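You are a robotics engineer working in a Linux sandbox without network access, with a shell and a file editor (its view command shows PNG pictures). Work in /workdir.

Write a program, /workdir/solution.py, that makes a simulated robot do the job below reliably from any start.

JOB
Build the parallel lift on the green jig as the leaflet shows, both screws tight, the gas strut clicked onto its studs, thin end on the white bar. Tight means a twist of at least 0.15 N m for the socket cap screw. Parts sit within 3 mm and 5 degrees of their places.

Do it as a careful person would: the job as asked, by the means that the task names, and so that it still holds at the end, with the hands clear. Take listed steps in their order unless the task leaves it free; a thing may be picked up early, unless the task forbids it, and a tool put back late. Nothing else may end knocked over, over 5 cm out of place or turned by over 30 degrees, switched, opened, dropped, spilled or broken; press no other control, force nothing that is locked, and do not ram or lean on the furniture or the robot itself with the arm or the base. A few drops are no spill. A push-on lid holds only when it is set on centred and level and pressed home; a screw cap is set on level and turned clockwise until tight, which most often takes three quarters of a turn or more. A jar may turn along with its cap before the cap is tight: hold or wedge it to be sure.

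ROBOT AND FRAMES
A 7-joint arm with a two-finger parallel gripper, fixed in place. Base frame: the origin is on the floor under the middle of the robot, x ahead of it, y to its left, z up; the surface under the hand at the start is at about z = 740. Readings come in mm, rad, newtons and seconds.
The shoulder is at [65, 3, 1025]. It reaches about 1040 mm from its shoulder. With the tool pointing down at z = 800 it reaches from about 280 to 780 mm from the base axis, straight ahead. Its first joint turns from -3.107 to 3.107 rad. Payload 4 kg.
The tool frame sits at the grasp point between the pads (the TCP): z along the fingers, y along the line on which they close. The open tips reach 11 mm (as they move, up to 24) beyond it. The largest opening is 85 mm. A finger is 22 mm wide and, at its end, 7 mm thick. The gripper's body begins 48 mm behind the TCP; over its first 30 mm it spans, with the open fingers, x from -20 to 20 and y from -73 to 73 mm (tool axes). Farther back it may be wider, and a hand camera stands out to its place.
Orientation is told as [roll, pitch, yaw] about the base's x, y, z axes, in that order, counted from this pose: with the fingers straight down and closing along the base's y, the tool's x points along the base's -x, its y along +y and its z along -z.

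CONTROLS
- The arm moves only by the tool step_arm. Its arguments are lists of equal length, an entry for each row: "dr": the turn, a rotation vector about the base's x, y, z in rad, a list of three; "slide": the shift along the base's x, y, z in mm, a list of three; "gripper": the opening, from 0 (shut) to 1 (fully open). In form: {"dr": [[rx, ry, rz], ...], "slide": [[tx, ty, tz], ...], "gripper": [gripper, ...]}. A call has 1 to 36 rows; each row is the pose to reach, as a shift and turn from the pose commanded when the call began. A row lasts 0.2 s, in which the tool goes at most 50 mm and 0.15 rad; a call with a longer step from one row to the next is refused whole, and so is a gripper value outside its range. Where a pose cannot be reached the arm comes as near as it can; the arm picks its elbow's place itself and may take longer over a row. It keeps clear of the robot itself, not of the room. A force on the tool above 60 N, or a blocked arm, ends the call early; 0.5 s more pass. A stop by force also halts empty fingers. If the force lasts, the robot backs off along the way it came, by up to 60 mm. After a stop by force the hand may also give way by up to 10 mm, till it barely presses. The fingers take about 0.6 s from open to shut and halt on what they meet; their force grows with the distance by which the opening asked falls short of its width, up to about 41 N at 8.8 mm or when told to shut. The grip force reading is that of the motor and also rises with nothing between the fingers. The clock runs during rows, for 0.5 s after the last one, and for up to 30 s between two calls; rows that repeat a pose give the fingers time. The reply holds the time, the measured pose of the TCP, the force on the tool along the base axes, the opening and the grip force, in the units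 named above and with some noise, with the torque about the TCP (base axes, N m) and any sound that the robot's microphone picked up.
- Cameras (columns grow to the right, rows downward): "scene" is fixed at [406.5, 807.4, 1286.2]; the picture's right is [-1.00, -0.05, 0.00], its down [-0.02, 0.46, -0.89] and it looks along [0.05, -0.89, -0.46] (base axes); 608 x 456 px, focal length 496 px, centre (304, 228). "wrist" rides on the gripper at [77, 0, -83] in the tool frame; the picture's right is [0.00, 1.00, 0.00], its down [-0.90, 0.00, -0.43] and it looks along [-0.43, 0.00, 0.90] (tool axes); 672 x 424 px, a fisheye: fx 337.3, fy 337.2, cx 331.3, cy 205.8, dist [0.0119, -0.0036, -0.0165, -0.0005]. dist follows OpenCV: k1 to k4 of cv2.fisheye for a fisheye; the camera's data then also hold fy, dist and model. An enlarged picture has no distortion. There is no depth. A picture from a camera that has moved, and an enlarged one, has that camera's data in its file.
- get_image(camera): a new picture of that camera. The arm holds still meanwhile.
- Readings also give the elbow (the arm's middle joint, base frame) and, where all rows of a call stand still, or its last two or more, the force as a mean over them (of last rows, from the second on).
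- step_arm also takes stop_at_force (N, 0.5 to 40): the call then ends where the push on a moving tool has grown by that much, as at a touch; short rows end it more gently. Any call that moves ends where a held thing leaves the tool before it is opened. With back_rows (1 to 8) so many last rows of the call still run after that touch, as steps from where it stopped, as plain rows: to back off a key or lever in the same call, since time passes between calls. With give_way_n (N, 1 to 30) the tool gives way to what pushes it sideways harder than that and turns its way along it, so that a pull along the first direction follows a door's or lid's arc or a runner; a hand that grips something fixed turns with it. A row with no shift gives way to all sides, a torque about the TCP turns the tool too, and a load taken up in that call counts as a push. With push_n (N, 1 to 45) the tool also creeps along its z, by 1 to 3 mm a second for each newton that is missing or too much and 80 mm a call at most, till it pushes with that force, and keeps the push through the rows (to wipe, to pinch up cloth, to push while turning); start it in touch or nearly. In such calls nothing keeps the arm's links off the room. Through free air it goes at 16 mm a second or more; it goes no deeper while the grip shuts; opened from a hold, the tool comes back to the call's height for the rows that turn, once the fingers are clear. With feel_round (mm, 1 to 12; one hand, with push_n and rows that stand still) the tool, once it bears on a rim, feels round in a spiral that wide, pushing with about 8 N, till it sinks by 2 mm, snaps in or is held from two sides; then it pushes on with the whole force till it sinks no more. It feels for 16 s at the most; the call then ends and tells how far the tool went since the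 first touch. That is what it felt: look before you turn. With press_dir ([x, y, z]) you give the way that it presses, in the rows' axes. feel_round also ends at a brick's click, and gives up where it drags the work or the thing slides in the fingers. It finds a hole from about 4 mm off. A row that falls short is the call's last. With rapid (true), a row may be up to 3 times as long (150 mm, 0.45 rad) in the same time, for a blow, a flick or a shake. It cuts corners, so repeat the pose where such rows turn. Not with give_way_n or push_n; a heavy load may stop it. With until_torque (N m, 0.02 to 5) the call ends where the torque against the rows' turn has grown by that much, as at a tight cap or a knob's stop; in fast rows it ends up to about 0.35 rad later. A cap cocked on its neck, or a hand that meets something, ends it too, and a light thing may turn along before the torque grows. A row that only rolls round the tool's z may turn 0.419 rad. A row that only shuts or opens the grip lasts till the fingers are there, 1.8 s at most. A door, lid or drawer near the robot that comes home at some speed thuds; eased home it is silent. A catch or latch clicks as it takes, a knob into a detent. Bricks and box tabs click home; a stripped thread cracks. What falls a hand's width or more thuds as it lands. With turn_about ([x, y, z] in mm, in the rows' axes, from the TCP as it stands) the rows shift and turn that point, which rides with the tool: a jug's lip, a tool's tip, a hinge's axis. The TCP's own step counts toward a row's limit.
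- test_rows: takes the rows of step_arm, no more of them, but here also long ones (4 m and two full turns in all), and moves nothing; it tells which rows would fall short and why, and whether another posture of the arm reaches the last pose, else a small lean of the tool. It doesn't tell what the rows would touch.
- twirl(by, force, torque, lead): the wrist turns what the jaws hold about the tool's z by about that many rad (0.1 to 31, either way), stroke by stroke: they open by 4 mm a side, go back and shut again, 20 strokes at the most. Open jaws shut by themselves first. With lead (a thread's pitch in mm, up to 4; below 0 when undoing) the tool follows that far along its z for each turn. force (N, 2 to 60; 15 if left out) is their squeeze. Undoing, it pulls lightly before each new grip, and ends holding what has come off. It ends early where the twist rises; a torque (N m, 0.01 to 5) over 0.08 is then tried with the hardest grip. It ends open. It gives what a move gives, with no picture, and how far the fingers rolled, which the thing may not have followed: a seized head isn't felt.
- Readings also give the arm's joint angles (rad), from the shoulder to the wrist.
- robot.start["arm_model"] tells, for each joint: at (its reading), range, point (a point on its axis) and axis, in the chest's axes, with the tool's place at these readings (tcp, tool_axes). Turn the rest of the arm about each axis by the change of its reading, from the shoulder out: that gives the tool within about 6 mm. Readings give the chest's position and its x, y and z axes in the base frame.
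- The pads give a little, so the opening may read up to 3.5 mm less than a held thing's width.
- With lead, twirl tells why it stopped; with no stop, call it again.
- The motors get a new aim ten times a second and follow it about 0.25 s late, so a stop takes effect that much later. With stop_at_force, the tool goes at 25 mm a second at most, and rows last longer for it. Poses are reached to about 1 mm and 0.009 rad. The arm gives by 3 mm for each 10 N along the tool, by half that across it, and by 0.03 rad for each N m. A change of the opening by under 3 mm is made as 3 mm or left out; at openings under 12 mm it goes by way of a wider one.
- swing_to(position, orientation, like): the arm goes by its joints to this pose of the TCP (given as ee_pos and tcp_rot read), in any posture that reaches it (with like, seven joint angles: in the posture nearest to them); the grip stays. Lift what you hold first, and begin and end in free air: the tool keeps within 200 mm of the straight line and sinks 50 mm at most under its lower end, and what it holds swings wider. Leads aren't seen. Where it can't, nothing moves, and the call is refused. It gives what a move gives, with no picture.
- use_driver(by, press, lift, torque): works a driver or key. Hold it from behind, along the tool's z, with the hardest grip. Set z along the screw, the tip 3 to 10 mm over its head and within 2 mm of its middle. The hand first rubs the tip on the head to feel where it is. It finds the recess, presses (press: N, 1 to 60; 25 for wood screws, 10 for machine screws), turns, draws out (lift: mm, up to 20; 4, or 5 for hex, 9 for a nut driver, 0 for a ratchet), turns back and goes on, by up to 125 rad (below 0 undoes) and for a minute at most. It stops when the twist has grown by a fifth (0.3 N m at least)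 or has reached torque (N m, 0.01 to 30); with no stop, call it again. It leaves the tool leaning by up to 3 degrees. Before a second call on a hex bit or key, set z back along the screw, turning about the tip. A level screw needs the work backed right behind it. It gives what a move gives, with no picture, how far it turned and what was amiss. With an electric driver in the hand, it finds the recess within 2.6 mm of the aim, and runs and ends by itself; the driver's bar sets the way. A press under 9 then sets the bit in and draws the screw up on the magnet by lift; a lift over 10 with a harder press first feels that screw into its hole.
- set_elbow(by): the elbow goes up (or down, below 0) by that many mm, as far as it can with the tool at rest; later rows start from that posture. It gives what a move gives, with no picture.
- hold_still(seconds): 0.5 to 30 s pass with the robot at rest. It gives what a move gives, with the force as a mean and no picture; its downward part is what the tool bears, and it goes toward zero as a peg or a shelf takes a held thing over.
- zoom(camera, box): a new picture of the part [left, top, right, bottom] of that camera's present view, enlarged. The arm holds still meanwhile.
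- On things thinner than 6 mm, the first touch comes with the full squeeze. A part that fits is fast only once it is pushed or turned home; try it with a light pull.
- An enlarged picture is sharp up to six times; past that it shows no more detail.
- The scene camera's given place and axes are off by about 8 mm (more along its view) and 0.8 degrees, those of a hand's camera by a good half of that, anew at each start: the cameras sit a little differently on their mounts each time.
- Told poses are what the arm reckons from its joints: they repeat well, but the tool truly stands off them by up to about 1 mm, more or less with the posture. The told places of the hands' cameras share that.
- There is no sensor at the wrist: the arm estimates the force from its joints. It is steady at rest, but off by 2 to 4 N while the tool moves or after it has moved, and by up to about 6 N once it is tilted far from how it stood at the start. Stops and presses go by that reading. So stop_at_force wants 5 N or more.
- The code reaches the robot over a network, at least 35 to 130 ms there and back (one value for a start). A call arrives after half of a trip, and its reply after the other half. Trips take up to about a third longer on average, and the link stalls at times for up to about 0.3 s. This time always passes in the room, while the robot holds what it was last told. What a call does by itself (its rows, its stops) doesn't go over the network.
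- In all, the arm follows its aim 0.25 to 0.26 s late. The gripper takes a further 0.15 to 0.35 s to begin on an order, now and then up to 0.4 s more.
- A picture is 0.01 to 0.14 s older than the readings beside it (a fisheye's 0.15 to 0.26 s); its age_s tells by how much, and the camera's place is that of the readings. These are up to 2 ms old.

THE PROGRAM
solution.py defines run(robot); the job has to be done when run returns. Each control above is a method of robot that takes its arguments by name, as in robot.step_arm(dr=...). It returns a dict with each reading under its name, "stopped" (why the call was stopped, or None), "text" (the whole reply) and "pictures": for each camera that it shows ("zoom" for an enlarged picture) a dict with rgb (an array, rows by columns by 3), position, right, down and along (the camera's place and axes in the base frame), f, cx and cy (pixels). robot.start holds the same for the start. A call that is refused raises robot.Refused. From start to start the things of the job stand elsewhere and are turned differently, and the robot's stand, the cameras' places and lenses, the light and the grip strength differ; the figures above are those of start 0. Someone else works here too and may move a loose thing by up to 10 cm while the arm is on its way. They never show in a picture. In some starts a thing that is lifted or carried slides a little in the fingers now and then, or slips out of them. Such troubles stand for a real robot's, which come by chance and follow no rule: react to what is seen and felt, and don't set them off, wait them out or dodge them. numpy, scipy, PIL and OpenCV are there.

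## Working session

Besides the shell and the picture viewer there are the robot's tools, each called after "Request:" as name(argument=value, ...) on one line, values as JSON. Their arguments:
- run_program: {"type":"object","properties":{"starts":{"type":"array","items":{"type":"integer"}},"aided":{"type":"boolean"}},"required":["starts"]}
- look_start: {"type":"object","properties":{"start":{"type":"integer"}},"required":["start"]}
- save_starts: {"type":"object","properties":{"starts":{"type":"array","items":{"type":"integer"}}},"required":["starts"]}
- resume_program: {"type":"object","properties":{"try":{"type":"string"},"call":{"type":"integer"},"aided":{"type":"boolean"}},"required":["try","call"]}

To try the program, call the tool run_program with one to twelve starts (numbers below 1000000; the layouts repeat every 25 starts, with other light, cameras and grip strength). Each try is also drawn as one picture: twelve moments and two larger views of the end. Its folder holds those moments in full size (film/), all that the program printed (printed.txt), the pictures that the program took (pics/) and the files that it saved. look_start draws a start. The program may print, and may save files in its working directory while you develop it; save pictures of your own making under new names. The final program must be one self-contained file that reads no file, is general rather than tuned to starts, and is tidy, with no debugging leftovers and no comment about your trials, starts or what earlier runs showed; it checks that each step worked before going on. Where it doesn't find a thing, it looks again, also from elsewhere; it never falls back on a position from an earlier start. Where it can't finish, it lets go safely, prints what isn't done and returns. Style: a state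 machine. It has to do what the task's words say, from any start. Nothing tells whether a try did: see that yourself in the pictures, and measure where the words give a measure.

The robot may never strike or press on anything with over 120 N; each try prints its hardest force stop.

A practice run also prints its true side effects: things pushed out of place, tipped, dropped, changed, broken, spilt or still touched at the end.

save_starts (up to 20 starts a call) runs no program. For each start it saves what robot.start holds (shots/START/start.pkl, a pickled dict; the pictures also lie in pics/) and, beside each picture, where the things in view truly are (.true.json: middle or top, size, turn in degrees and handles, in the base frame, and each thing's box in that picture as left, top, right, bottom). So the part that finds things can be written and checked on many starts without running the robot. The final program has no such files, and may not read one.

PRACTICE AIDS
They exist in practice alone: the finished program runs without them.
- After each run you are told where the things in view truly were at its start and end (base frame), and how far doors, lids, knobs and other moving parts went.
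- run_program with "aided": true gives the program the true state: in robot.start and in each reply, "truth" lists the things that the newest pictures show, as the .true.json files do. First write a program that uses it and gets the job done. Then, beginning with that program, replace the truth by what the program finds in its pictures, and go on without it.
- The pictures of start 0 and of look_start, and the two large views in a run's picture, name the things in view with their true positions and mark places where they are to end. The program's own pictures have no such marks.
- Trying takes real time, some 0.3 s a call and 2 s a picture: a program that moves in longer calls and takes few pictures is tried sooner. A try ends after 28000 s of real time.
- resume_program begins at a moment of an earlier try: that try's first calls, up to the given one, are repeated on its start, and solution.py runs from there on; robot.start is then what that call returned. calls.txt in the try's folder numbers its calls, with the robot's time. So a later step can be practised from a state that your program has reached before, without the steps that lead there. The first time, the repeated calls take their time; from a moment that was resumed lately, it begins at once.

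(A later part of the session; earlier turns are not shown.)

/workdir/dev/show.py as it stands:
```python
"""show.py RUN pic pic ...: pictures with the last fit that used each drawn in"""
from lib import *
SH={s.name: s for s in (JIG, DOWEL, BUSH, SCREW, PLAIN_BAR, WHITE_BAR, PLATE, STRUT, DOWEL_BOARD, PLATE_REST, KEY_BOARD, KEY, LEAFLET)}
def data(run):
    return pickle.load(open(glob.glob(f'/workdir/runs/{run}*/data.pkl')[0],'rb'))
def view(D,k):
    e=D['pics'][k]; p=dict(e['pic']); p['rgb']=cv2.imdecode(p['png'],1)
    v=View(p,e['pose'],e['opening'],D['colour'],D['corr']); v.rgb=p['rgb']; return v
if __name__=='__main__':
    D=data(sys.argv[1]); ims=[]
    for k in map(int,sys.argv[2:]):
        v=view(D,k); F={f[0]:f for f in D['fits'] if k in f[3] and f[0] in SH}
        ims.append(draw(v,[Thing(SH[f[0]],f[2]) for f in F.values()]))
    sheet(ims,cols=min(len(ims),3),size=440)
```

```bash
cd /workdir; cat src/d_vision.py
```

```text
# ---------------------------------------------------------------------------------------
# Seeing
# ---------------------------------------------------------------------------------------

# Each colour as ranges of (lightness, warmth, greenness), counted from the table's own.
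COLOURS = {"table": ((-9, 9), (-0.16, 0.2), (-0.09, 0.09)),
           "brass": ((-9, 9), (0.22, 9), (0.07, 9)),
           "orange": ((-9, 9), (0.55, 9), (-9, 0.1)),
           "blue": ((-9, 9), (-9, -0.8), (-9, 9)),
           "green": ((-0.9, 9), (-0.8, -0.2), (0.07, 9)),
           "neutral": ((-9, 9), (-0.8, -0.16), (-9, 0.06)),
           "steel": ((-0.5, 9), (-0.8, -0.16), (-9, 0.06)),
           "white": ((0.15, 9), (-0.8, -0.16), (-9, 0.06)),
           "grey": ((-0.6, 0.2), (-0.8, -0.16), (-9, 0.07)),
           "black": ((-9, -0.6), (-0.8, 0.1), (-9, 0.09))}
PALE = {None, "steel", "neutral", "white", "grey"}
SHADED = {"white": "neutral", "grey": "neutral"}
COLOUR_BLUR = (0.16, 0.1, 0.04)
EDGE_WEIGHTS = np.array([1.0, 1.5, 2.0])
WORK_AREA = (660, 0), np.array([450, 750])
PERCHES = (0, 8, 16, 24, 32, 40, 48, 56)
SIGHT_STEPS = np.array([1, 2.5, 5, 8, 12, 17, 23, 30, 38, 48, 60, 75, 90, 110])[:, None, None]


def colour_features(rgb):
    r, g, b = cv2.split(np.log(cv2.GaussianBlur(rgb.astype(np.float32), (0, 0), 0.7) + 6))
    return cv2.merge([(r + g + b) / 3, r - b, g - (r + b) / 2])


def colour_of(block, at):
    """Steel is told from the table by its hue alone, from the black parts by its lightness too."""
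    return "neutral" if block.colour == "steel" and at[2, 3] < TABLE_HEIGHT + 6.5 else block.colour


def alike(colour, other):
    return colour == other or {colour, other} <= PALE or {colour, other} == {"neutral", "black"}


def table_colour(pictures):
    """The table is the warmest of the large surfaces in view."""
    pixels = np.vstack([colour_features(p["rgb"])[::6, ::6].reshape(-1, 3) for p in pictures])
    counts, bins = np.histogram(pixels[:, 1], np.arange(-0.5, 1.5, 0.02))
    counts = ndimage.gaussian_filter1d(counts.astype(float), 1.5)
    peaks = (counts == ndimage.maximum_filter1d(counts, 9)) & (counts > 0.15 * counts.max())
    warmth = bins[np.flatnonzero(peaks)[-1]] + 0.01
    return np.median(pixels[np.abs(pixels[:, 1] - warmth) < 0.06], axis=0)


class View:
    """An enlarged picture of the wrist camera."""

    def __init__(self, picture, tool, opening, table, correction=np.eye(4)):
        self.told = pose(picture["position"],
                         np.c_[picture["right"], picture["down"], picture["along"]])
        self.camera = self.told @ correction
        self.f = picture["f"]
        self.middle = np.array([picture["cx"], picture["cy"]]) - 0.5
        self.features = colour_features(picture["rgb"]) - np.float32(table)
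        self.size = np.array(self.features.shape[1::-1])
        self.tool, self.maps = tool, {}
        self.clear = 1 - self.cover([apply(tool, part) for part in finger_parts(opening)], 1.5)

    @property
    def eye(self):
        return self.camera[:3, 3]

    def project(self, points):
        p = apply(inverse(self.camera), points)
        return self.middle + self.f * p[..., :2] / np.maximum(p[..., 2:], 1.0)

    def scale(self, points):
        """Pixels to the millimetre at these points."""
        return self.f / np.maximum(apply(inverse(self.camera), points)[..., 2], 1.0)

    def cover(self, clouds, margin):
        """A mask of the convex hulls of point clouds, grown by a margin in mm."""
        mask = np.zeros(self.size[::-1], np.uint8)
        for cloud in clouds:
            cloud = cloud[self.scale(cloud) < self.f / 20]
            if len(cloud) > 2:
                hull = cv2.convexHull(np.int32(np.clip(self.project(cloud), -9000, 9000)))
                cv2.fillConvexPoly(mask, hull, 1)
                grown = int(2 * margin * np.median(self.scale(cloud))) + 1
                cv2.polylines(mask, [hull], True, 1, min(grown, 200))
        return mask.astype(np.float32)

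    def colour(self, name):
        """How well each pixel suits a colour, from 0 to 1."""
        if name not in self.maps:
            suits = np.ones(self.size[::-1], np.float32)
            for x, (low, high), blur in zip(cv2.split(self.features), COLOURS[name], COLOUR_BLUR):
                suits *= np.clip(np.minimum(x - low, high - x) / (2 * blur) + 0.5, 0, 1)
            self.maps = dict([*self.maps.items()][-2:] + [(name, suits)])
        return self.maps[name]

    def shows(self, points, border=4):
        uv = self.project(points).reshape(-1, 2)
        inside = np.all((uv > border) & (uv < self.size - 1 - border), axis=1)
        return inside & (sample(self.clear, uv[:, None])[:, 0] > 0.99)

    def flatten(self, image, corner, size, step, height):
        """The image as it falls on a level plane, with columns along x and rows along y."""
        intrinsic = np.array([[self.f, 0, self.middle[0]], [0, self.f, self.middle[1]], [0, 0, 1]])
        origin = np.r_[corner, height] - self.eye
        plane = self.camera[:3, :3].T @ np.c_[EX * step, EY * step, origin]
        blur = 0.4 * step * self.f / abs(self.eye[2] - height)
        flat = cv2.warpPerspective(cv2.GaussianBlur(image, (0, 0), blur), intrinsic @ plane,
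                                   tuple(size), flags=cv2.INTER_LINEAR | cv2.WARP_INVERSE_MAP)
        columns, rows = np.ogrid[:size[0], :size[1]]
        return flat * (plane[2, 0] * columns + plane[2, 1] * rows + plane[2, 2] > 0).T


def sample(image, uv):
    uv = np.float32(uv)
    return cv2.remap(image, uv[..., 0], uv[..., 1], cv2.INTER_LINEAR,
                     borderMode=cv2.BORDER_REPLICATE)


class Outline:
    """The edges of a thing that a view should show."""

    def __init__(self, thing, view, others=()):
        eye = apply(inverse(thing.pose), view.eye)
        pieces = [(*block.silhouette(eye),
                   SHADED.get(block.colour, colour_of(block, thing.pose)) or "")
                  for block in thing.shape.blocks if block.colour != "bulk"]
        pieces += [(ring.points, ring.tangents, "" if ring.solid else "hole")
                   for ring in thing.shape.rings if ring.facing * (eye[2] - ring.centre[2]) > 0]
        points = apply(thing.pose, np.vstack([piece[0] for piece in pieces]))
        tangents = np.vstack([piece[1] for piece in pieces]) @ thing.pose[:3, :3].T
        colours = np.concatenate([[piece[2]] * len(piece[0]) for piece in pieces])
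        sight = points + SIGHT_STEPS * unit(view.eye - points)
        exposed = np.ones(len(points), bool)
        if thing.shape.blocks:
            exposed = thing.distance(sight).min(axis=0) > -0.8
        seen = exposed & view.shows(points)
        for other in others:
            if (other is not thing and np.linalg.norm(other.centre - thing.centre)
                    < other.shape.radius + thing.shape.radius + 60):
                seen &= other.distance(sight).min(axis=0) > -0.5
        self.view, self.share = view, seen.sum() / max(exposed.sum(), 1)
        self.points, self.colours = points[seen], colours[seen]
        self.uv, self.scale = view.project(self.points), view.scale(self.points)
        run = unit(view.project(self.points + 0.1 * tangents[seen]) - self.uv)
        self.outward = np.c_[-run[:, 1], run[:, 0]]

    def across(self, offsets):
        """Pixels at offsets in mm from each edge point, outward."""
        pixels = np.multiply.outer(self.scale, offsets)
        return self.uv[:, None] + pixels[..., None] * self.outward[:, None]

    def own_colour(self, offsets):
        result = np.zeros((len(self.points), len(offsets)))
        for name in set(self.colours) & set(COLOURS):
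            of = self.colours == name
            result[of] = sample(self.view.colour(name), self.across(offsets)[of])
        return result

    def strength(self, offsets, blur):
        """How much the picture looks like this edge at each offset, from 0 to 1."""
        sigma = max(blur, 0.9 / self.scale.mean()) / (offsets[1] - offsets[0])

        def step(profile):
            return ndimage.gaussian_filter1d(profile, sigma, axis=1, order=1) * sigma * 2.5

        change = step(sample(self.view.features, self.across(offsets)))
        size = np.linalg.norm(change * EDGE_WEIGHTS, axis=2)
        hole = self.colours == "hole"
        size[hole] *= np.where(change[hole, :, 0] > 0, 1.0, 0.3)
        coloured = np.isin(self.colours, list(COLOURS))[:, None]
        return (np.where(coloured, 0.5, 1.0) * size / (size + 0.3)
                + 0.5 * np.clip(-step(self.own_colour(offsets)), 0, 1))

    def response(self, centre, freedom):
        """How far each edge point moves outward for a step along each freedom."""
        moves = freedom[:, None, 3:] + np.cross(freedom[:, None, :3], self.points - centre)
        shift = (self.view.project(self.points + 0.1 * moves) - self.uv) / 0.1
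        return (np.sum(shift * self.outward, axis=2) / self.scale).T


def freedoms(thing, shifts=(EX, EY), turns=(EZ,)):
    """Ways in which a thing may be off, each scaled to move it by about a millimetre."""
    if thing.shape.round_about_z:
        turns = [axis for axis in turns if abs(unit(axis) @ thing.pose[:3, 2]) < 0.9]
    return np.array([np.r_[0, 0, 0, shift] for shift in shifts]
                    + [np.r_[axis / thing.shape.radius, 0, 0, 0] for axis in turns])


def nudged(thing, twist):
    turn = rot(twist[:3])
    return pose(thing.centre + twist[3:] - turn @ thing.centre, turn) @ thing.pose


def fit(thing, views, reach, freedom=None, others=()):
    """Moves a thing by up to about reach till its edges lie on those in the views."""
    thing = Thing(thing.shape, thing.pose, 0.0)
    freedom = freedoms(thing) if freedom is None else freedom
    dice = np.random.default_rng(0)
    for span in [s for s in (reach, reach / 2.5, reach / 6) if s > 0.9] + [0.8, 0.5]:
        outlines = [o for o in (Outline(thing, v, others) for v in views) if len(o.points) > 5]
        if not outlines:
            return thing
        offsets = np.linspace(-2 * span - 0.6, 2 * span + 0.6, 101)
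        strength = np.vstack([o.strength(offsets, span / 7) for o in outlines])
        response = np.vstack([o.response(thing.centre, freedom) for o in outlines])
        rows, best = np.arange(len(strength))[:, None], np.zeros(len(freedom))
        for spread, count in ((1.0, 1200), (0.35, 300), (0.12, 200), (0.04, 100), (0.015, 100)):
            guesses = best + dice.uniform(-1, 1, (count, len(best))) * span * spread
            guesses[0] = best
            at = np.clip((response @ guesses.T - offsets[0]) / (offsets[1] - offsets[0]), 0, 99.99)
            index = at.astype(int)
            value = strength[rows, index] + (at - index) * np.diff(strength)[rows, index]
            merit = value.mean(axis=0) - 0.004 * np.sum((guesses / span) ** 2, axis=1)
            best = guesses[merit.argmax()]
        thing.pose = nudged(thing, best @ freedom)
    thing.sharpness = merit.max()
    thing.score, thing.share = agreement(thing, views, others)
    return thing


def agreement(thing, views, others=()):
    """How well the colours on both sides of a thing's outline suit it, and how much is seen."""
    votes, share = [np.zeros(8)], 0.0
    for view in views:
        outline = Outline(thing, view, others)
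        coloured = np.isin(outline.colours, list(COLOURS))
        if coloured.any():
            depth = max(1.0, 1.8 / outline.scale.mean(), thing.shape.radius / 60)
            sides = outline.own_colour(depth * np.array([-1.6, -1.0, 1.0, 1.6]))[coloured]
            votes.append(np.clip(sides[:, :2].max(axis=1) - sides[:, 2:].min(axis=1), 0, 1))
        share = max(share, outline.share)
    return np.concatenate(votes).mean(), share


def chart(views, colour, corner, size, step, height, known=()):
    """A level map of a colour from all views: 1 where it is, -1 where not, 0 where unseen.

    Known things are left out where they hide that level or could be taken for the colour.
    """
    total, weight = np.zeros((2, size[1], size[0]), np.float32)
    x, y = np.meshgrid(*(c + step * np.arange(n, dtype=np.float32) for c, n in zip(corner, size)))
    hiding = []
    for thing, block in [(thing, block) for thing in known for block in thing.shape.blocks]:
        corners = apply(thing.pose, block.corners)
        if alike(colour, block.colour):
            hiding.append(corners)
        elif corners[:, 2].max() > height - 2:
            hiding.append(np.maximum(corners, [-np.inf, -np.inf, height]))
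    for view in views:
        clear = view.clear * (1 - view.cover(hiding, 1.0))
        steep = 1 / (1 + ((x - view.eye[0]) ** 2 + (y - view.eye[1]) ** 2)
                     / (view.eye[2] - height) ** 2) ** 3
        votes = clear * (2 * view.colour(colour) - 1)
        total += steep * view.flatten(votes, corner, size, step, height)
        weight += steep * view.flatten(clear, corner, size, step, height)
    return total / (weight + 0.02)


def stencils(shape, at, step, height):
    """For each colour of a shape, weights that reward it inside and punish it around."""
    half = int((shape.radius + 12) / step) + 2
    centre = apply(at, shape.centre)
    names = sorted({colour_of(block, at) for block in shape.blocks} & set(COLOURS))
    painted = np.zeros((2 * half + 1,) * 2, np.uint8)
    for block in shape.blocks:
        corners = apply(at, block.corners)
        corners = corners[corners[:, 2] < height + 45]
        if colour_of(block, at) in names:
            hull = cv2.convexHull(np.int32(((corners - centre)[:, :2] / step + half) * 16))
            cv2.fillConvexPoly(painted, hull, 1 + names.index(colour_of(block, at)), shift=4)
    result = {}
    for k, name in enumerate(names):
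        inside = painted == k + 1
        gap = ndimage.distance_transform_edt(painted == 0 if name == "neutral" else ~inside)
        around = (gap > 0) & (ndimage.distance_transform_edt(~inside) <= 4)
        result[name] = np.float32(inside / inside.sum() - around / around.sum()) / 2 / len(names)
    return result


def table_outline(views, jig):
    """The convex outline of the table on which the jig stands, as far as it is seen."""
    corner, size, step = np.array([100, -1000]), (300, 500), 4
    bare = chart(views, "table", corner, size, step, TABLE_HEIGHT) > 0.3
    bare = ndimage.binary_opening(bare, iterations=1)
    under_jig = np.zeros(bare.shape, np.uint8)
    cv2.fillConvexPoly(under_jig, cv2.convexHull(np.int32((jig.corners[:, :2] - corner) / step)), 1)
    patches, _ = ndimage.label(bare | ndimage.binary_dilation(under_jig, iterations=6))
    rows, columns = np.nonzero(bare & (patches == patches[under_jig > 0][0]))
    return cv2.convexHull(np.float32(corner + step * np.c_[columns, rows]))[:, 0]


def candidates(shape, rest, floor, views, centre, extent, count, known, table=None):
    """The best matches for a shape in one resting pose, on a map round a centre."""
    base = raised(rest, floor)
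    tops = [apply(base, b.corners)[:, 2] for b in shape.blocks if b.colour]
    height = max(tops[0].max() - 3, floor + 4) if shape is not LEAFLET else floor + 4
    step = np.clip(shape.radius / 22, 1.2, 4.0)
    corner = np.asarray(centre[:2]) - extent
    size = np.int32(2 * np.asarray(extent) / step * np.ones(2))
    charts, best, best_yaw = {}, np.full(size[::-1], -1.0, np.float32), np.zeros(size[::-1])
    on_table = np.full(size[::-1], table is None, np.float32)
    if table is not None:
        cv2.fillConvexPoly(on_table, np.int32(np.round((table - corner) / step)), 1)
    for yaw in shape.yaws(rest):
        score = 0
        for name, weights in stencils(shape, flat_pose(0, 0, 0, yaw) @ base, step, height).items():
            if name not in charts:
                charts[name] = np.minimum(chart(views, name, corner, size, step, height, known),
                                          2 * on_table - 1)
            score = score + cv2.filter2D(charts[name], -1, weights, borderType=cv2.BORDER_CONSTANT)
        best_yaw[score > best] = yaw
        best = np.maximum(best, score)
    peaks = np.argwhere((best == ndimage.maximum_filter(best, 9)) & (best > 0.2))
    found = []
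    for row, column in sorted(peaks, key=lambda p: -best[p[0], p[1]])[:count]:
        thing = Thing(shape, flat_pose(0, 0, 0, best_yaw[row, column]) @ base, best[row, column])
        thing.pose = shifted(thing.pose, np.r_[corner + step * np.array([column, row])
                                               - thing.centre[:2], 0])
        found.append(thing)
    return found


def reversed_thing(thing):
    return Thing(thing.shape, nudged(thing, np.r_[EZ * np.pi, 0, 0, 0]))


def best_views(thing, views, count=2):
    """The views that show most of a thing, and most steeply."""
    def merit(view):
        return view.shows(thing.corners).mean() * (1 + unit(view.eye - thing.centre)[2])
    return [view for view in sorted(views, key=merit, reverse=True)[:count] if merit(view) > 0.3]


def mark_at(ring, at, views, reach, others):
    """Where the middle of a ring of a thing at a known pose really lies, or None."""
    mark = Thing(Shape("mark", [], [ring]), at)
    mark = fit(mark, views, reach, freedoms(mark, turns=()), others)
    return mark.centre if mark.share > 0.6 and mark.sharpness > 0.3 else None


def sight_jig(jig, view):
    """The pixels at which a view shows the jig's holes."""
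    jig = fit(jig, [view], 22, freedoms(jig, turns=()))
    jig = fit(jig, [view], 10, freedoms(jig, (EX, EY, EZ)))
    marks = [(ring, mark_at(ring, jig.pose, [view], 1.5, [jig])) for ring in JIG.rings]
    return [(view, ring.centre, view.project(at)) for ring, at in marks
            if at is not None and jig.score > 0.5]


def calibrate(jig, sightings, height_doubt):
    """Finds how the camera really sits on its mount, and the jig's exact pose with it."""
    views = list({id(s[0]): s[0] for s in sightings}.values())

    def unpack(x):
        return pose(x[:3], rot(x[3:6] / 1000)), nudged(jig, np.r_[0, 0, x[6] / 1000, x[7:10]])

    def misfit(x):
        correction, at = unpack(x)
        errors = [x[:3] / 6, x[3:6] / 10, [x[9] / height_doubt], x[10:] / 0.4]
        for view, point, pixel in sightings:
            slip = x[10:].reshape(-1, 3)[views.index(view)]
            p = apply(inverse(view.told @ correction), apply(at, point) + slip)
            errors.append((p[:2] - (pixel - view.middle) / view.f * p[2]) / 0.15)
        return np.concatenate(errors)

    result = least_squares(misfit, np.zeros(10 + 3 * len(views)), loss="soft_l1", f_scale=2.0)
    return (*unpack(result.x), 0.15 * np.median(np.abs(result.fun[-2 * len(sightings):])))


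def stud_spot(at):
    """Points on the top of the white bar, at a pose, round the foot of its stud."""
    return apply(at, box_corners(BAR_STUD + np.arange(-9, 10), np.arange(-9, 10), [20]))


def stud_votes(at, views):
    """How many more views show that spot uneven, as the stud makes it, than plain."""
    spot = stud_spot(at)
    return sum(np.sign(sample(view.features, view.project(spot)[:, None])[..., 0].std() - 0.05)
               for view in views if view.shows(spot).all())


def match_stud(thing, views):
    """Turns the white bar end for end if the views show its stud at the other end."""
    if thing.shape is WHITE_BAR and thing.upright:
        thing.pose = max(thing.pose, thing.pose @ flat_pose(0, 0, 0, np.pi),
                         key=lambda at: stud_votes(at, views))
    return thing


def refine(thing, views, reach, others):
    """Fits a rough match, whichever way round suits best."""
    views = best_views(thing, views, 3)
    guesses = [thing]
    if thing.shape.spin == np.pi and len(thing.shape.yaws(thing.pose)) > 1:
        guesses.append(reversed_thing(thing))
    if thing.shape is LEAFLET:
        guesses = [Thing(LEAFLET, thing.pose @ pose(EY * aside)) for aside in range(-120, 121, 40)]
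    return match_stud(max((fit(guess, views, reach, None, others) for guess in guesses),
                          key=lambda t: t.sharpness * len(t.shape.blocks) + t.score), views)


def overlaps(thing, other):
    if thing.shape is other.shape and np.linalg.norm((thing.centre - other.centre)[:2]) < 9:
        return True
    return (np.mean(other.distance(thing.corners * 0.6 + thing.centre * 0.4) < 0) > 0.25
            and not (other.shape is DOWEL_BOARD and thing.upright))


def distinct(things, known):
    """Drops each thing that takes the room of a known one, or of one before it in the list."""
    kept = []
    for thing in things:
        if not any(overlaps(thing, other) for other in kept + known):
            kept.append(thing)
    return kept


def find(shape, views, centre, extent, floors, known, count, table):
    """Things of a shape round a centre that are not among the known ones, the best first.

    The floors are the heights on which to seek it, a list for each of its rests.
    """
    count += 9 if shape is LEAFLET else 3
    rough = []
    for rest, heights in zip(shape.rests, floors):
        for floor in heights:
            rough += candidates(shape, rest, floor, views, centre, extent, count, known, table)
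    fitted = [(refine(thing, views, 4 + shape.radius / 14, known), thing.score) for thing in rough]
    fitted.sort(key=lambda pair: -pair[0].merit - pair[1])
    return distinct([thing for thing, _ in fitted if thing.score > 0.3], known)


def levelled(thing):
    return Thing(thing.shape, nudged(thing, np.r_[-thing.slope, 0, 0, 0]))


def fit_anyhow(thing, views, reach, others):
    """Fits a thing that may lie at any height and slope; if it is nearly level, it is put so."""
    for span in (reach, reach / 3):
        shape = thing.shape
        along = level(bearing(thing.pose[:3, 2 if shape.round_about_z else 0]))
        turns = [EZ, np.cross(EZ, along)]
        if not shape.round_about_z or abs(thing.pose[2, 2]) > 0.7:
            turns.append(along * max(1, shape.radius / 25))
        thing = fit(thing, views, span, freedoms(thing, (EX, EY, EZ), turns), others)
    if np.abs(levelled(thing).corners - thing.corners).max() < 1.5:
        thing.pose = levelled(thing).pose
    return thing


def is_borne(thing, things, floor):
    """Whether a thing touches the table or another thing, and is not sunk into one."""
    shell = thing.shell
    gaps = np.min([shell[:, 2] - floor] + [other.distance(shell) for other in things], axis=0)
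    return gaps.min() < 4 and np.percentile(gaps, 15) > -4


def mimics(thing, views, known):
    """Whether all views show a like-coloured piece of a known thing just where it seems to be."""
    rays = [thing.centre + np.outer(np.arange(-10, 35, 2), unit(thing.centre - view.eye))
            for view in views]
    return any(all(block.distance(apply(inverse(other.pose), ray)).min() < 1.5 for ray in rays)
               for other in known for block in other.shape.blocks
               if alike(thing.shape.blocks[0].colour, block.colour) and block.half[1] < 12)


def find_fallen(shape, views, floor, known, table, places):
    """Things of a shape that lie on others or lean on them, or have dropped into their places."""
    reach, flat = 4 + shape.radius / 14, []
    for rest in shape.rests:
        rough = []
        for perch in PERCHES:
            rough += candidates(shape, rest, floor + perch, views, *WORK_AREA, 4, known, table)
        rough.sort(key=lambda t: -t.score)
        flat += sorted((refine(thing, views, reach, known) for thing in rough[:14]),
                       key=lambda t: -t.merit)[:6]
    free, placed = ([fit_anyhow(t, best_views(t, views, 4), reach, known) for t in guesses]
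                    for guesses in (flat, [Thing(shape, at) for at in places]))
    strays = [thing for thing in flat + free if distinct([thing], known)
              and not (shape.round_about_z and mimics(thing, best_views(thing, views, 3), known))]
    return [thing for thing in strays + [thing for thing in placed if thing.upright]
            if thing.confirmed and is_borne(thing, known, floor)]


def relocate(thing, views, others):
    """Fits a thing that lies about where it is thought to, in close views."""
    guesses = [fit(thing, views, 7, None, others)]
    if thing.shape.round_about_z:
        floors = [[thing.rest_height]] * thing.shape.fair_rests
        around = find(thing.shape, views, thing.centre, 45, floors, others, 0, None)
        guesses += [near for near in around if np.linalg.norm(near.centre - thing.centre) < 25]
    return max(guesses, key=lambda t: t.merit)


def relocate_anyhow(thing, views, others, floor):
    """Fits a thing that may have fallen, unless it looks as good lying flat on the table."""
    shape, guesses = thing.shape, [thing]
    if shape.round_about_z:
        guesses += [near for rest in shape.rests for near in candidates(
            shape, rest, thing.corners[:, 2].min(), views, thing.centre, 30, 1, others)]
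    else:
        guesses += [Thing(shape, nudged(thing, np.r_[thing.pose[:3, 0] * roll, 0, 0, 0]))
                   for roll in ((0.8, -0.8, *ANY_SIDE) if shape.upsets else (0.45, -0.45))]
    free = max((fit_anyhow(guess, views, 7, others) for guess in guesses),
               key=lambda t: t.sharpness * 3 + t.score - 0.04 * t.upset)
    flat = levelled(free)
    flat.pose = raised(flat.pose, floor - flat.rest_height)
    flat = fit(flat, views, 2, None, others)
    near = np.abs(flat.corners - free.corners).max() < 3.5
    as_good = flat.sharpness > 0.88 * free.sharpness and flat.share > 0.8 * free.share
    return flat if near or as_good else free


def slide_in_hand(thing, view):
    """How far a held thing has slid down between the pads, where the view shows that clearly."""
    slides = np.arange(-1.5, 14.0)
    sharpness = np.array([fit(Thing(thing.shape, raised(thing.pose, -slide)), [view], 1.0,
                              freedoms(thing, (EX, EY, EZ / 2), ())).sharpness for slide in slides])
    clear = sharpness.max() > max(sharpness[slides < 2].max() + 0.025, thing.shape.least_sharpness)
    return slides[sharpness.argmax()] if clear else 0.0
```

```bash
cd /workdir; cat dev/t50.py dev/t48.py dev/t23.py dev/hook.py; cat ed.py
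```

```text
"""in-hand pivot of the screw against truth"""
from t23 import *
import json,time
from PIL import Image
def pivot(thing,view,mode):
    across, head = view.tool[:3, 1], apply(thing.pose, EZ * 24)
    side=np.cross(across,unit(head-view.eye))
    shifts={0:(side,across/2),1:(view.tool[:3,0],view.tool[:3,2],across/2)}[mode]
    ways=freedoms(thing,shifts,[across])
    gs=[Thing(thing.shape,pose(head,rot(across*t))@pose(-head)@thing.pose) for t in np.arange(-0.45,0.46,0.15)]
    R=[fit(g,[view],2,ways) for g in gs]
    return max(R,key=lambda t:t.sharpness),R
def report(name,thing,v,truth,ims):
    s=name
    for mode in (0,1):
        b,R=pivot(thing,v,mode); T=v.tool[:3,:3]
        s+=' | turn %5.1f head %s tip %s sh %.2f'%(np.degrees(rotvec(b.pose[:3,:3]@thing.pose[:3,:3].T)@T[:,1]),((apply(b.pose,EZ*24)-apply(thing.pose,EZ*24))@T)[::2].round(1),((b.pose-thing.pose)[:3,3]@T)[::2].round(1),b.sharpness)
        if mode==0: ims.append(draw(v,[b])); s+=' tilt %.0f'%np.degrees(angle_from_up(b.pose[:3,2]))
    if truth: s+=' | TRUE tilt %s c %s'%(truth['tilt'],((truth['centre']-thing.centre)@T)[::2].round(1))
    print(s,flush=True)
ims=[]
for r in sorted(glob.glob('/workdir/runs/05[235]_*')):
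    r=r.split('/')[-1]; D=data(r); P=D['pics']
    for k,p in enumerate(P):
        if p['load'] and p['load'][0]=='screw' and P[k-1]['call']==p['call']-1 and r!='052_start21':
            th=Thing(SCREW,p['load'][1]); v=view(D,k)
            tr=min([t for t in p['truth'] if 'cap screw' in t['name']],key=lambda t:np.linalg.norm(t['centre']-th.centre),default=None)
            report(r[4:]+' #%d'%p['call'],th,v,tr,ims)
            if r=='055_start103': last=(D,p)
D,p=last; c=json.load(open('/workdir/runs/054_start103/pics/867_zoom.json')); c['rgb']=np.array(Image.open('/workdir/runs/054_start103/pics/867_zoom.png').convert('RGB'))
told=lambda c: pose(c['position'],np.c_[c['right'],c['down'],c['along']])
tool=told(c)@inverse(told(p['pic']))@p['pose']; v=View(c,tool,12.8,D['colour'],D['corr']); v.rgb=c['rgb']
report('054_103',Thing(SCREW,tool@inverse(p['pose'])@p['load'][1]),v,None,ims)
sheet(ims,cols=6,size=260)
from t23 import *
j,D=job('055_start105',788); p=j.planner; h=j.hand
print('shoulder',h.shoulder)
s=j.loose(STRUT)[0]; oth=p.others(s)
for t in oth:
    if t.distance(s.shell).min()<220: print(sh(t), round(t.distance(s.shell).min()))
print('sources',len(list(p.sources(s,oth))),'drags',len(list(p.sources(s,oth,True))))
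for g,st in p.best_sources(s,oth,8,True): print(g.cost,st.cost,st.opening,h.polar(st.at@g.tool))
print(mv(p.dragging(s,oth)))
"""world(RUN, call): Job restored from the snapshot at a choose state"""
from show import *
class R:
    Refused=KeyError
    def __init__(s,n): s.start=pickle.load(open(f'/workdir/shots/{n}/start.pkl','rb'))
_D={}
def job(run,call=None):
    D=_D[run]=_D.get(run) or data(run); call=call or max(D['snaps']); s=D['snaps'][call]
    j=Job(R(4)); j.hand.shoulder=np.array(s['start']['chest position'])+np.r_[s['start']['arm_model']['point'][0][:2],0]
    j.jig = Thing(JIG, s['jig']); j.eye.correction, j.eye.table_colour = s['corr'], s['colour']
    j.planner.table, j.planner.floor = s['table'], s['floor']; j.slots = slots_on(j.jig)
    for slot, d in zip(j.slots, s['slots']):
        d = dict(d); slot.thing.pose = d.pop('at'); vars(slot).update(d)
    j.planner.things = j.built + [Thing(SH[n], p) for n, p in s['loose']]
    j.slot=next((x for x in j.slots if not x.done),None)
    return j,D
def sh(t): return '%s %s tilt %.0f post %d sc %.2f sh %.2f'%(t.shape.name,t.centre,np.degrees(angle_from_up(t.pose[:3,2])),t.posture,t.score,t.sharpness)
def mv(m): return m and (m.grasp.use,m.grasp.width,'final' if m.final else 'stage','%.1f+%.1f+%.1f'%(m.grasp.cost,m.source.cost,m.target.cost),apply(m.target.at,m.thing.shape.centre))


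# ======================= development only =======================
import pickle, time, base64
np.set_printoptions(precision=2, suppress=True, linewidth=200)
LOGF, MEDDLE = [], []
def log(*a):
    LOGF.append(' '.join(str(x) for x in a))
class Proxy:
    def __init__(s, r):
        s.r, s.n, s.start, s.Refused, s.truth, s.pics = r, 0, r.start, r.Refused, {}, []
    def __getattr__(s, name):
        def call(**kw):
            s.n += 1
            for f in MEDDLE: f(s, name, kw)
            o = getattr(s.r, name)(**kw)
            if name == 'zoom':
                s.truth = o.get('truth') or []
                log('   #%d zoom pic%d' % (s.n, len(s.pics)))
            else:
                extra = {k: v for k, v in kw.items() if k not in ('dr', 'slide', 'gripper', 'like', 'position', 'orientation')}
                log('   #%d %s n%d %s pos %s F %s w %.1f j %s %s %s' % (s.n, name, len(kw.get('slide', [])), extra or '', np.array(o['ee_pos']), np.array(o['wrist_force']), o['width'], np.array(o['joint angles']), o.get('stopped') or '', o.get('heard') or ''))
                if 'feel_round' in kw or name == 'twirl' or o['stopped']: log('      TEXT', o['text'].replace('\n', ' | ').split('chest axes')[-1][50:])
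            if JOB and JOB[0].load and o.get('truth') and 'ee_pos' in o:
                T = pose(o['ee_pos'], Rotation.from_euler('xyz', o['tcp_rot']).as_matrix() @ TOOL_DOWN); c = apply(T @ JOB[0].load.pose, JOB[0].load.shape.centre)
                word = {'plain bar': 'plain', 'white bar': 'studded', 'plate': 'lift side plate'}.get(JOB[0].load.shape.name, JOB[0].load.shape.name)
                for t in sorted([t for t in o['truth'] if word in t['name'] and 'board' not in t['name']], key=lambda t: np.linalg.norm(t['centre'] - c))[:1]:
                    log('      HELD', t['name'], 'at', t['centre'], 'in tool', (t['centre'] - c) @ T[:3, :3], 'yaw', t['yaw'], 'tilt', t['tilt'], 'belief tilt %.0f' % np.degrees(np.arccos(np.clip((T @ JOB[0].load.pose)[2, 2], -1, 1))))
            return o
        return call
SHAPES = {s.name: s for s in (JIG, DOWEL, BUSH, SCREW, PLAIN_BAR, WHITE_BAR, PLATE, STRUT, DOWEL_BOARD, PLATE_REST, KEY_BOARD, KEY, LEAFLET)}
def snapshot(j):
    return dict(jig=j.jig.pose, corr=j.eye.correction, colour=j.eye.table_colour, table=j.planner.table, floor=j.planner.floor,
                loose=[(t.shape.name, t.pose) for t in j.planner.things if t not in j.built], surveys=j.surveys,
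                slots=[{k: v for k, v in vars(s).items() if isinstance(v, (bool, int, float, np.floating, np.ndarray)) and k not in ('entry', 'catch', 'push')} | dict(at=s.pose) for s in j.slots], asked=j.hand.asked_opening,
                start={k: j.robot.start[k] for k in ('arm_model', 'chest position')}, lens={k: j.eye.lens[k] for k in ('f', 'cx', 'cy')})
def restore(j, s):
    j.jig = Thing(JIG, s['jig']); j.eye.correction, j.eye.table_colour = s['corr'], s['colour']
    j.planner.table, j.planner.floor, j.surveys = s['table'], s['floor'], s['surveys']
    j.slots = slots_on(j.jig); j.hand.asked_opening = s['asked']
    for slot, d in zip(j.slots, s['slots']):
        d = dict(d); slot.thing.pose = d.pop('at'); vars(slot).update(d)
    j.planner.things = j.built + [Thing(SHAPES[n], p) for n, p in s['loose']]
def short(t):
    return '%s %s yaw %.1f sc %.2f sh %.2f wk %.2f share %.2f' % (t.shape.name, t.centre, np.degrees(bearing(t.pose[:3, 0] if t.upright else t.pose[:3, 2])), t.score, t.sharpness, np.linalg.norm(t.slope), t.share)
_fit, QUIET = fit, [0]
def fit(thing, views, reach, freedom=None, others=()):
    r = _fit(thing, views, reach, freedom, others)
    if not QUIET[0]:
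        log('      fit r%.1f f%s' % (reach, '-' if freedom is None else len(freedom)), short(r), 'moved', r.centre - thing.centre, 'turn %.1f' % np.degrees(angle_between(r.pose, thing.pose)), 'pics', [v.number for v in views])
        FITS.append((thing.shape.name, thing.pose, r.pose, [v.number for v in views], [(o.shape.name, o.pose) for o in others]))
    return r
FITS = []
def hush(f):
    def g(*a, **k):
        QUIET[0] += 1
        try: return f(*a, **k)
        finally: QUIET[0] -= 1
    return g
find, sight_jig, find_fallen = hush(find), hush(sight_jig), hush(find_fallen)
_slide = hush(slide_in_hand)
def slide_in_hand(t, v):
    r = _slide(t, v); log('      SLIDE', r); return r
_shoot, _develop = Eye.shoot, Eye.develop
def shoot(s, box):
    o = _shoot(s, box); o[0]['number'] = len(s.robot.pics)
    s.robot.pics.append(dict(pic={k: v for k, v in o[0].items() if k != 'rgb'} | dict(png=cv2.imencode('.png', o[0]['rgb'])[1]), pose=o[1], opening=o[2], truth=s.robot.truth, call=s.robot.n, load=JOB[0].load and (JOB[0].load.shape.name, o[1] @ JOB[0].load.pose)))
    return o
def develop(s, shot):
    v = _develop(s, shot); v.number = shot[0]['number']; return v
Eye.shoot, Eye.develop = shoot, develop
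SNAPS, JOB = {}, []
def traced(name):
    f = getattr(Job, name)
    @functools.wraps(f)
    def g(j):
        t0 = time.process_time()
        log('==', name, j.slot.name if j.slot else '', 'after call', j.robot.n)
        if name == 'choose': SNAPS[j.robot.n] = snapshot(j)
        if STOP and name == 'choose' and any(s.name == STOP and s.done for s in j.slots): return None
        if STOP == name: return None
        try: return f(j)
        except Exception as e:
            log('!!', name, repr(e)); raise
        finally:
            if name in ('choose', 'inspect') and j.move:
                m = j.move; T = m.source.at @ m.grasp.tool; U = m.target.at @ m.grasp.tool
                log('   move', m.thing.shape.name, m.thing.centre, 'final' if m.final else 'stage', 'cost %.1f+%.1f+%.1f' % (m.grasp.cost, m.source.cost, m.target.cost), 'open', m.source.opening, m.target.opening, 'from', j.hand.polar(T), 'to', j.hand.polar(U))
            if name == 'measure_jig': log('   cal', j.eye.correction[:3, 3], rotvec(j.eye.correction[:3, :3]) * 1000, short(j.jig))
            if name == 'find_parts':
                for t in j.planner.things: log('      ', short(t))
            if time.process_time() - t0 > 4: log('   cpu %.0f s' % (time.process_time() - t0))
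    setattr(Job, name, g)
_push = Job.push_down
def push_down(j, *a, **k):
    r = _push(j, *a, **k); log('   PUSHED proud %.2f' % r); return r
Job.push_down = push_down
for _n in STATES: traced(_n)
def verdict(j, p):
    T = p.r.get_image(camera='wrist').get('truth') or []
    if not T: return
    words = {'dowel': 'pivot dowel', 'bush': 'flanged bush', 'screw': 'cap screw', 'plate': 'lift side plate', 'strut': 'strut', 'plain bar': 'plain', 'white bar': 'studded'}
    out = []
    for s in j.slots:
        t = min([t for t in T if words[s.shape.name] in t['name']], key=lambda t: np.linalg.norm(t['centre'] - s.thing.centre), default=None)
        if not t: out.append(s.name + ' unseen'); continue
        off = t['centre'] - s.thing.centre; yaw = np.degrees(wrap(np.radians(t['yaw']) - bearing(s.pose[:3, 0])))
        if s.shape.spin < 3: yaw = (yaw + 90 * (s.shape is not PLATE)) % 180 - 90
        if s.shape.round_about_z: yaw = 0
        log('VERDICT', s.name, off, 'yaw %.0f tilt %s' % (yaw, t['tilt']))
        if np.abs(off).max() > 2.5 or abs(yaw) > 3 or t['tilt'] > 3: out.append('%s off %s yaw %.0f tilt %s' % (s.name, off.round(), yaw, t['tilt']))
    print('VERDICT', out or 'all in place')
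def run(robot):
    p = Proxy(robot)
    if RESUME:
        s = pickle.loads(base64.b64decode(RESUME)); p.n = s['call']
        p.start = {**s['start'], **robot.start, 'pictures': {'wrist': dict(s['lens'], rgb=np.zeros((424, 672, 3)))}}
        p.start.update(s['start'])
        if 'ee_pos' not in p.start: p.start.update({k: v for k, v in p.hold_still(seconds=0.5).items() if k != 'pictures'})
    j = Job(p); JOB.append(j)
    if RESUME:
        restore(j, s); j.wake = j.choose
    try:
        j.run()
        if j.slots and not STOP: verdict(j, p)
    except Exception:
        import traceback; log(traceback.format_exc()); print(traceback.format_exc()[-700:])
    finally:
        open('log.txt', 'w').write('\n'.join(LOGF) + '\n')
        pickle.dump(dict(pics=p.pics, fits=FITS, snaps=SNAPS, corr=j.eye.correction, colour=j.eye.table_colour), open('data.pkl', 'wb'))
def sub(f,a,b,n=1):
    import glob
    f=glob.glob('/workdir/src/%s*.py'%f)[0] if len(f)==1 else f
    s=open(f).read(); assert s.count(a)>=1,(f,a); assert n==0 or s.count(a)==1,('many',f,a); open(f,'w').write(s.replace(a,b))
def between(f,a,b,new):
    import glob
    f=glob.glob('/workdir/src/%s*.py'%f)[0] if len(f)==1 else f
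    s=open(f).read(); i=s.index(a); k=s.index(b,i+1) if b else len(s); open(f,'w').write(s[:i]+new+s[k:])
```

```bash
cd /workdir; cp -r src /tmp/src_ctx11_a; cat src/a_geometry.py | sed -n 1,123p; grep -n "==\|!!" runs/055_start105/log.txt | tail -30
```

```text
"""Builds the parallel lift on the green jig, as the leaflet shows it.

Lengths are in mm, angles in rad, forces in N; poses are 4 x 4 matrices in the base frame.
"""
import contextlib
import functools
import itertools
import re

import cv2
import numpy as np
from scipy import ndimage
from scipy.optimize import least_squares
from scipy.spatial.transform import Rotation

# ---------------------------------------------------------------------------------------
# Geometry
# ---------------------------------------------------------------------------------------

EX, EY, EZ = np.eye(3)
TOOL_DOWN = np.diag([-1.0, 1.0, -1.0])


class Trouble(Exception):
    """A step did not work; it may be tried again."""


def wrap(angle):
    return (angle + np.pi) % (2 * np.pi) - np.pi


def unit(v):
    return v / np.maximum(np.linalg.norm(v, axis=-1, keepdims=True), 1e-12)


def rot(vector):
    return cv2.Rodrigues(np.asarray(vector, float))[0]


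def rotvec(matrix):
    return Rotation.from_matrix(matrix).as_rotvec()


def level(angle):
    return np.array([np.cos(angle), np.sin(angle), 0.0])


def bearing(v):
    return np.arctan2(v[1], v[0])


def angle_from_up(direction):
    return np.arccos(np.clip(direction[2], -1, 1))


def pose(place=(0, 0, 0), axes=None):
    result = np.eye(4)
    result[:3, 3] = place
    if axes is not None:
        result[:3, :3] = axes
    return result


def flat_pose(x, y, z, yaw=0.0):
    return pose((x, y, z), rot(EZ * yaw))


def inverse(t):
    return pose(-t[:3, :3].T @ t[:3, 3], t[:3, :3].T)


def apply(t, points):
    return np.asarray(points, float) @ t[:3, :3].T + t[:3, 3]


def shifted(t, by):
    return pose(t[:3, 3] + by, t[:3, :3])


def raised(t, by):
    return shifted(t, EZ * by)


def tool_axes(heading, pitch=0.0, roll=0.0):
    """The camera's side faces the heading; with pitch > 0 the fingers point that way too."""
    return rot(EZ * heading) @ rot(EX * roll) @ rot(-EY * pitch) @ np.diag([1.0, -1.0, -1.0])


def heading_and_lean(axes):
    """Splits tool axes into a heading and a lean, the latter as a level rotation vector."""
    hinge = np.cross(-EZ, axes[:, 2])
    lean = unit(hinge) * np.arctan2(np.linalg.norm(hinge), -axes[2, 2])
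    return bearing(rot(-lean) @ axes[:, 0]), lean


def rounded_box(length, width, radius, spacing=1.0):
    """The outline of a box with round corners, anticlockwise, in even steps."""
    corners = []
    for k, (sx, sy) in enumerate(((1, 1), (-1, 1), (-1, -1), (1, -1))):
        arc = (k + np.linspace(0, 1, 13)) * np.pi / 2
        corners.append(np.c_[sx * (length / 2 - radius) + radius * np.cos(arc),
                             sy * (width / 2 - radius) + radius * np.sin(arc)])
    loop = np.vstack(corners + [corners[0][:1]])
    run = np.r_[0, np.cumsum(np.linalg.norm(np.diff(loop, axis=0), axis=1) + 1e-9)]
    at = np.linspace(0, run[-1], max(12, int(run[-1] / spacing)), endpoint=False)
    return np.c_[np.interp(at, run, loop[:, 0]), np.interp(at, run, loop[:, 1])]


def box_corners(xs, ys, zs):
    return np.array(list(itertools.product(xs, ys, zs)), float)


def segment(start, end, spacing):
    return np.linspace(start, end, int(np.linalg.norm(np.subtract(end, start)) / spacing) + 2)


def angle_between(a, b):
    """The angle by which two poses are turned against each other."""
    return np.arccos(np.clip((np.trace(a[:3, :3].T @ b[:3, :3]) - 1) / 2, -1, 1))


def is_near(a, b, distance, angle):
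    return np.linalg.norm((a - b)[:3, 3]) < distance and angle_between(a, b) < angle
1747:== inspect strut after call 924
1754:== nudge strut after call 928
1764:== survey strut after call 937
1784:!! survey Trouble('the arm did not get where it was sent (None)')
1785:== recover strut after call 956
1787:== survey strut after call 957
1807:!! survey Trouble('the arm did not get where it was sent (None)')
1808:== recover strut after call 976
1810:== survey strut after call 977
1820:!! survey Trouble('the arm did not get where it was sent (None)')
1821:== recover strut after call 986
1823:== survey strut after call 987
1843:!! survey Trouble('the arm did not get where it was sent (None)')
1844:== recover strut after call 1006
1846:== survey strut after call 1007
1866:!! survey Trouble('the arm did not get where it was sent (None)')
1867:== recover strut after call 1026
1869:== survey strut after call 1027
1879:!! survey Trouble('the arm did not get where it was sent (None)')
1880:== recover strut after call 1036
1882:== survey strut after call 1037
1902:!! survey Trouble('the arm did not get where it was sent (None)')
1903:== recover strut after call 1056
1905:== survey strut after call 1057
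1925:!! survey Trouble('the arm did not get where it was sent (None)')
1926:== recover strut after call 1076
1928:== survey strut after call 1077
1938:!! survey Trouble('the arm did not get where it was sent (None)')
1939:== recover strut after call 1086
1941:== give_up strut after call 1087
```

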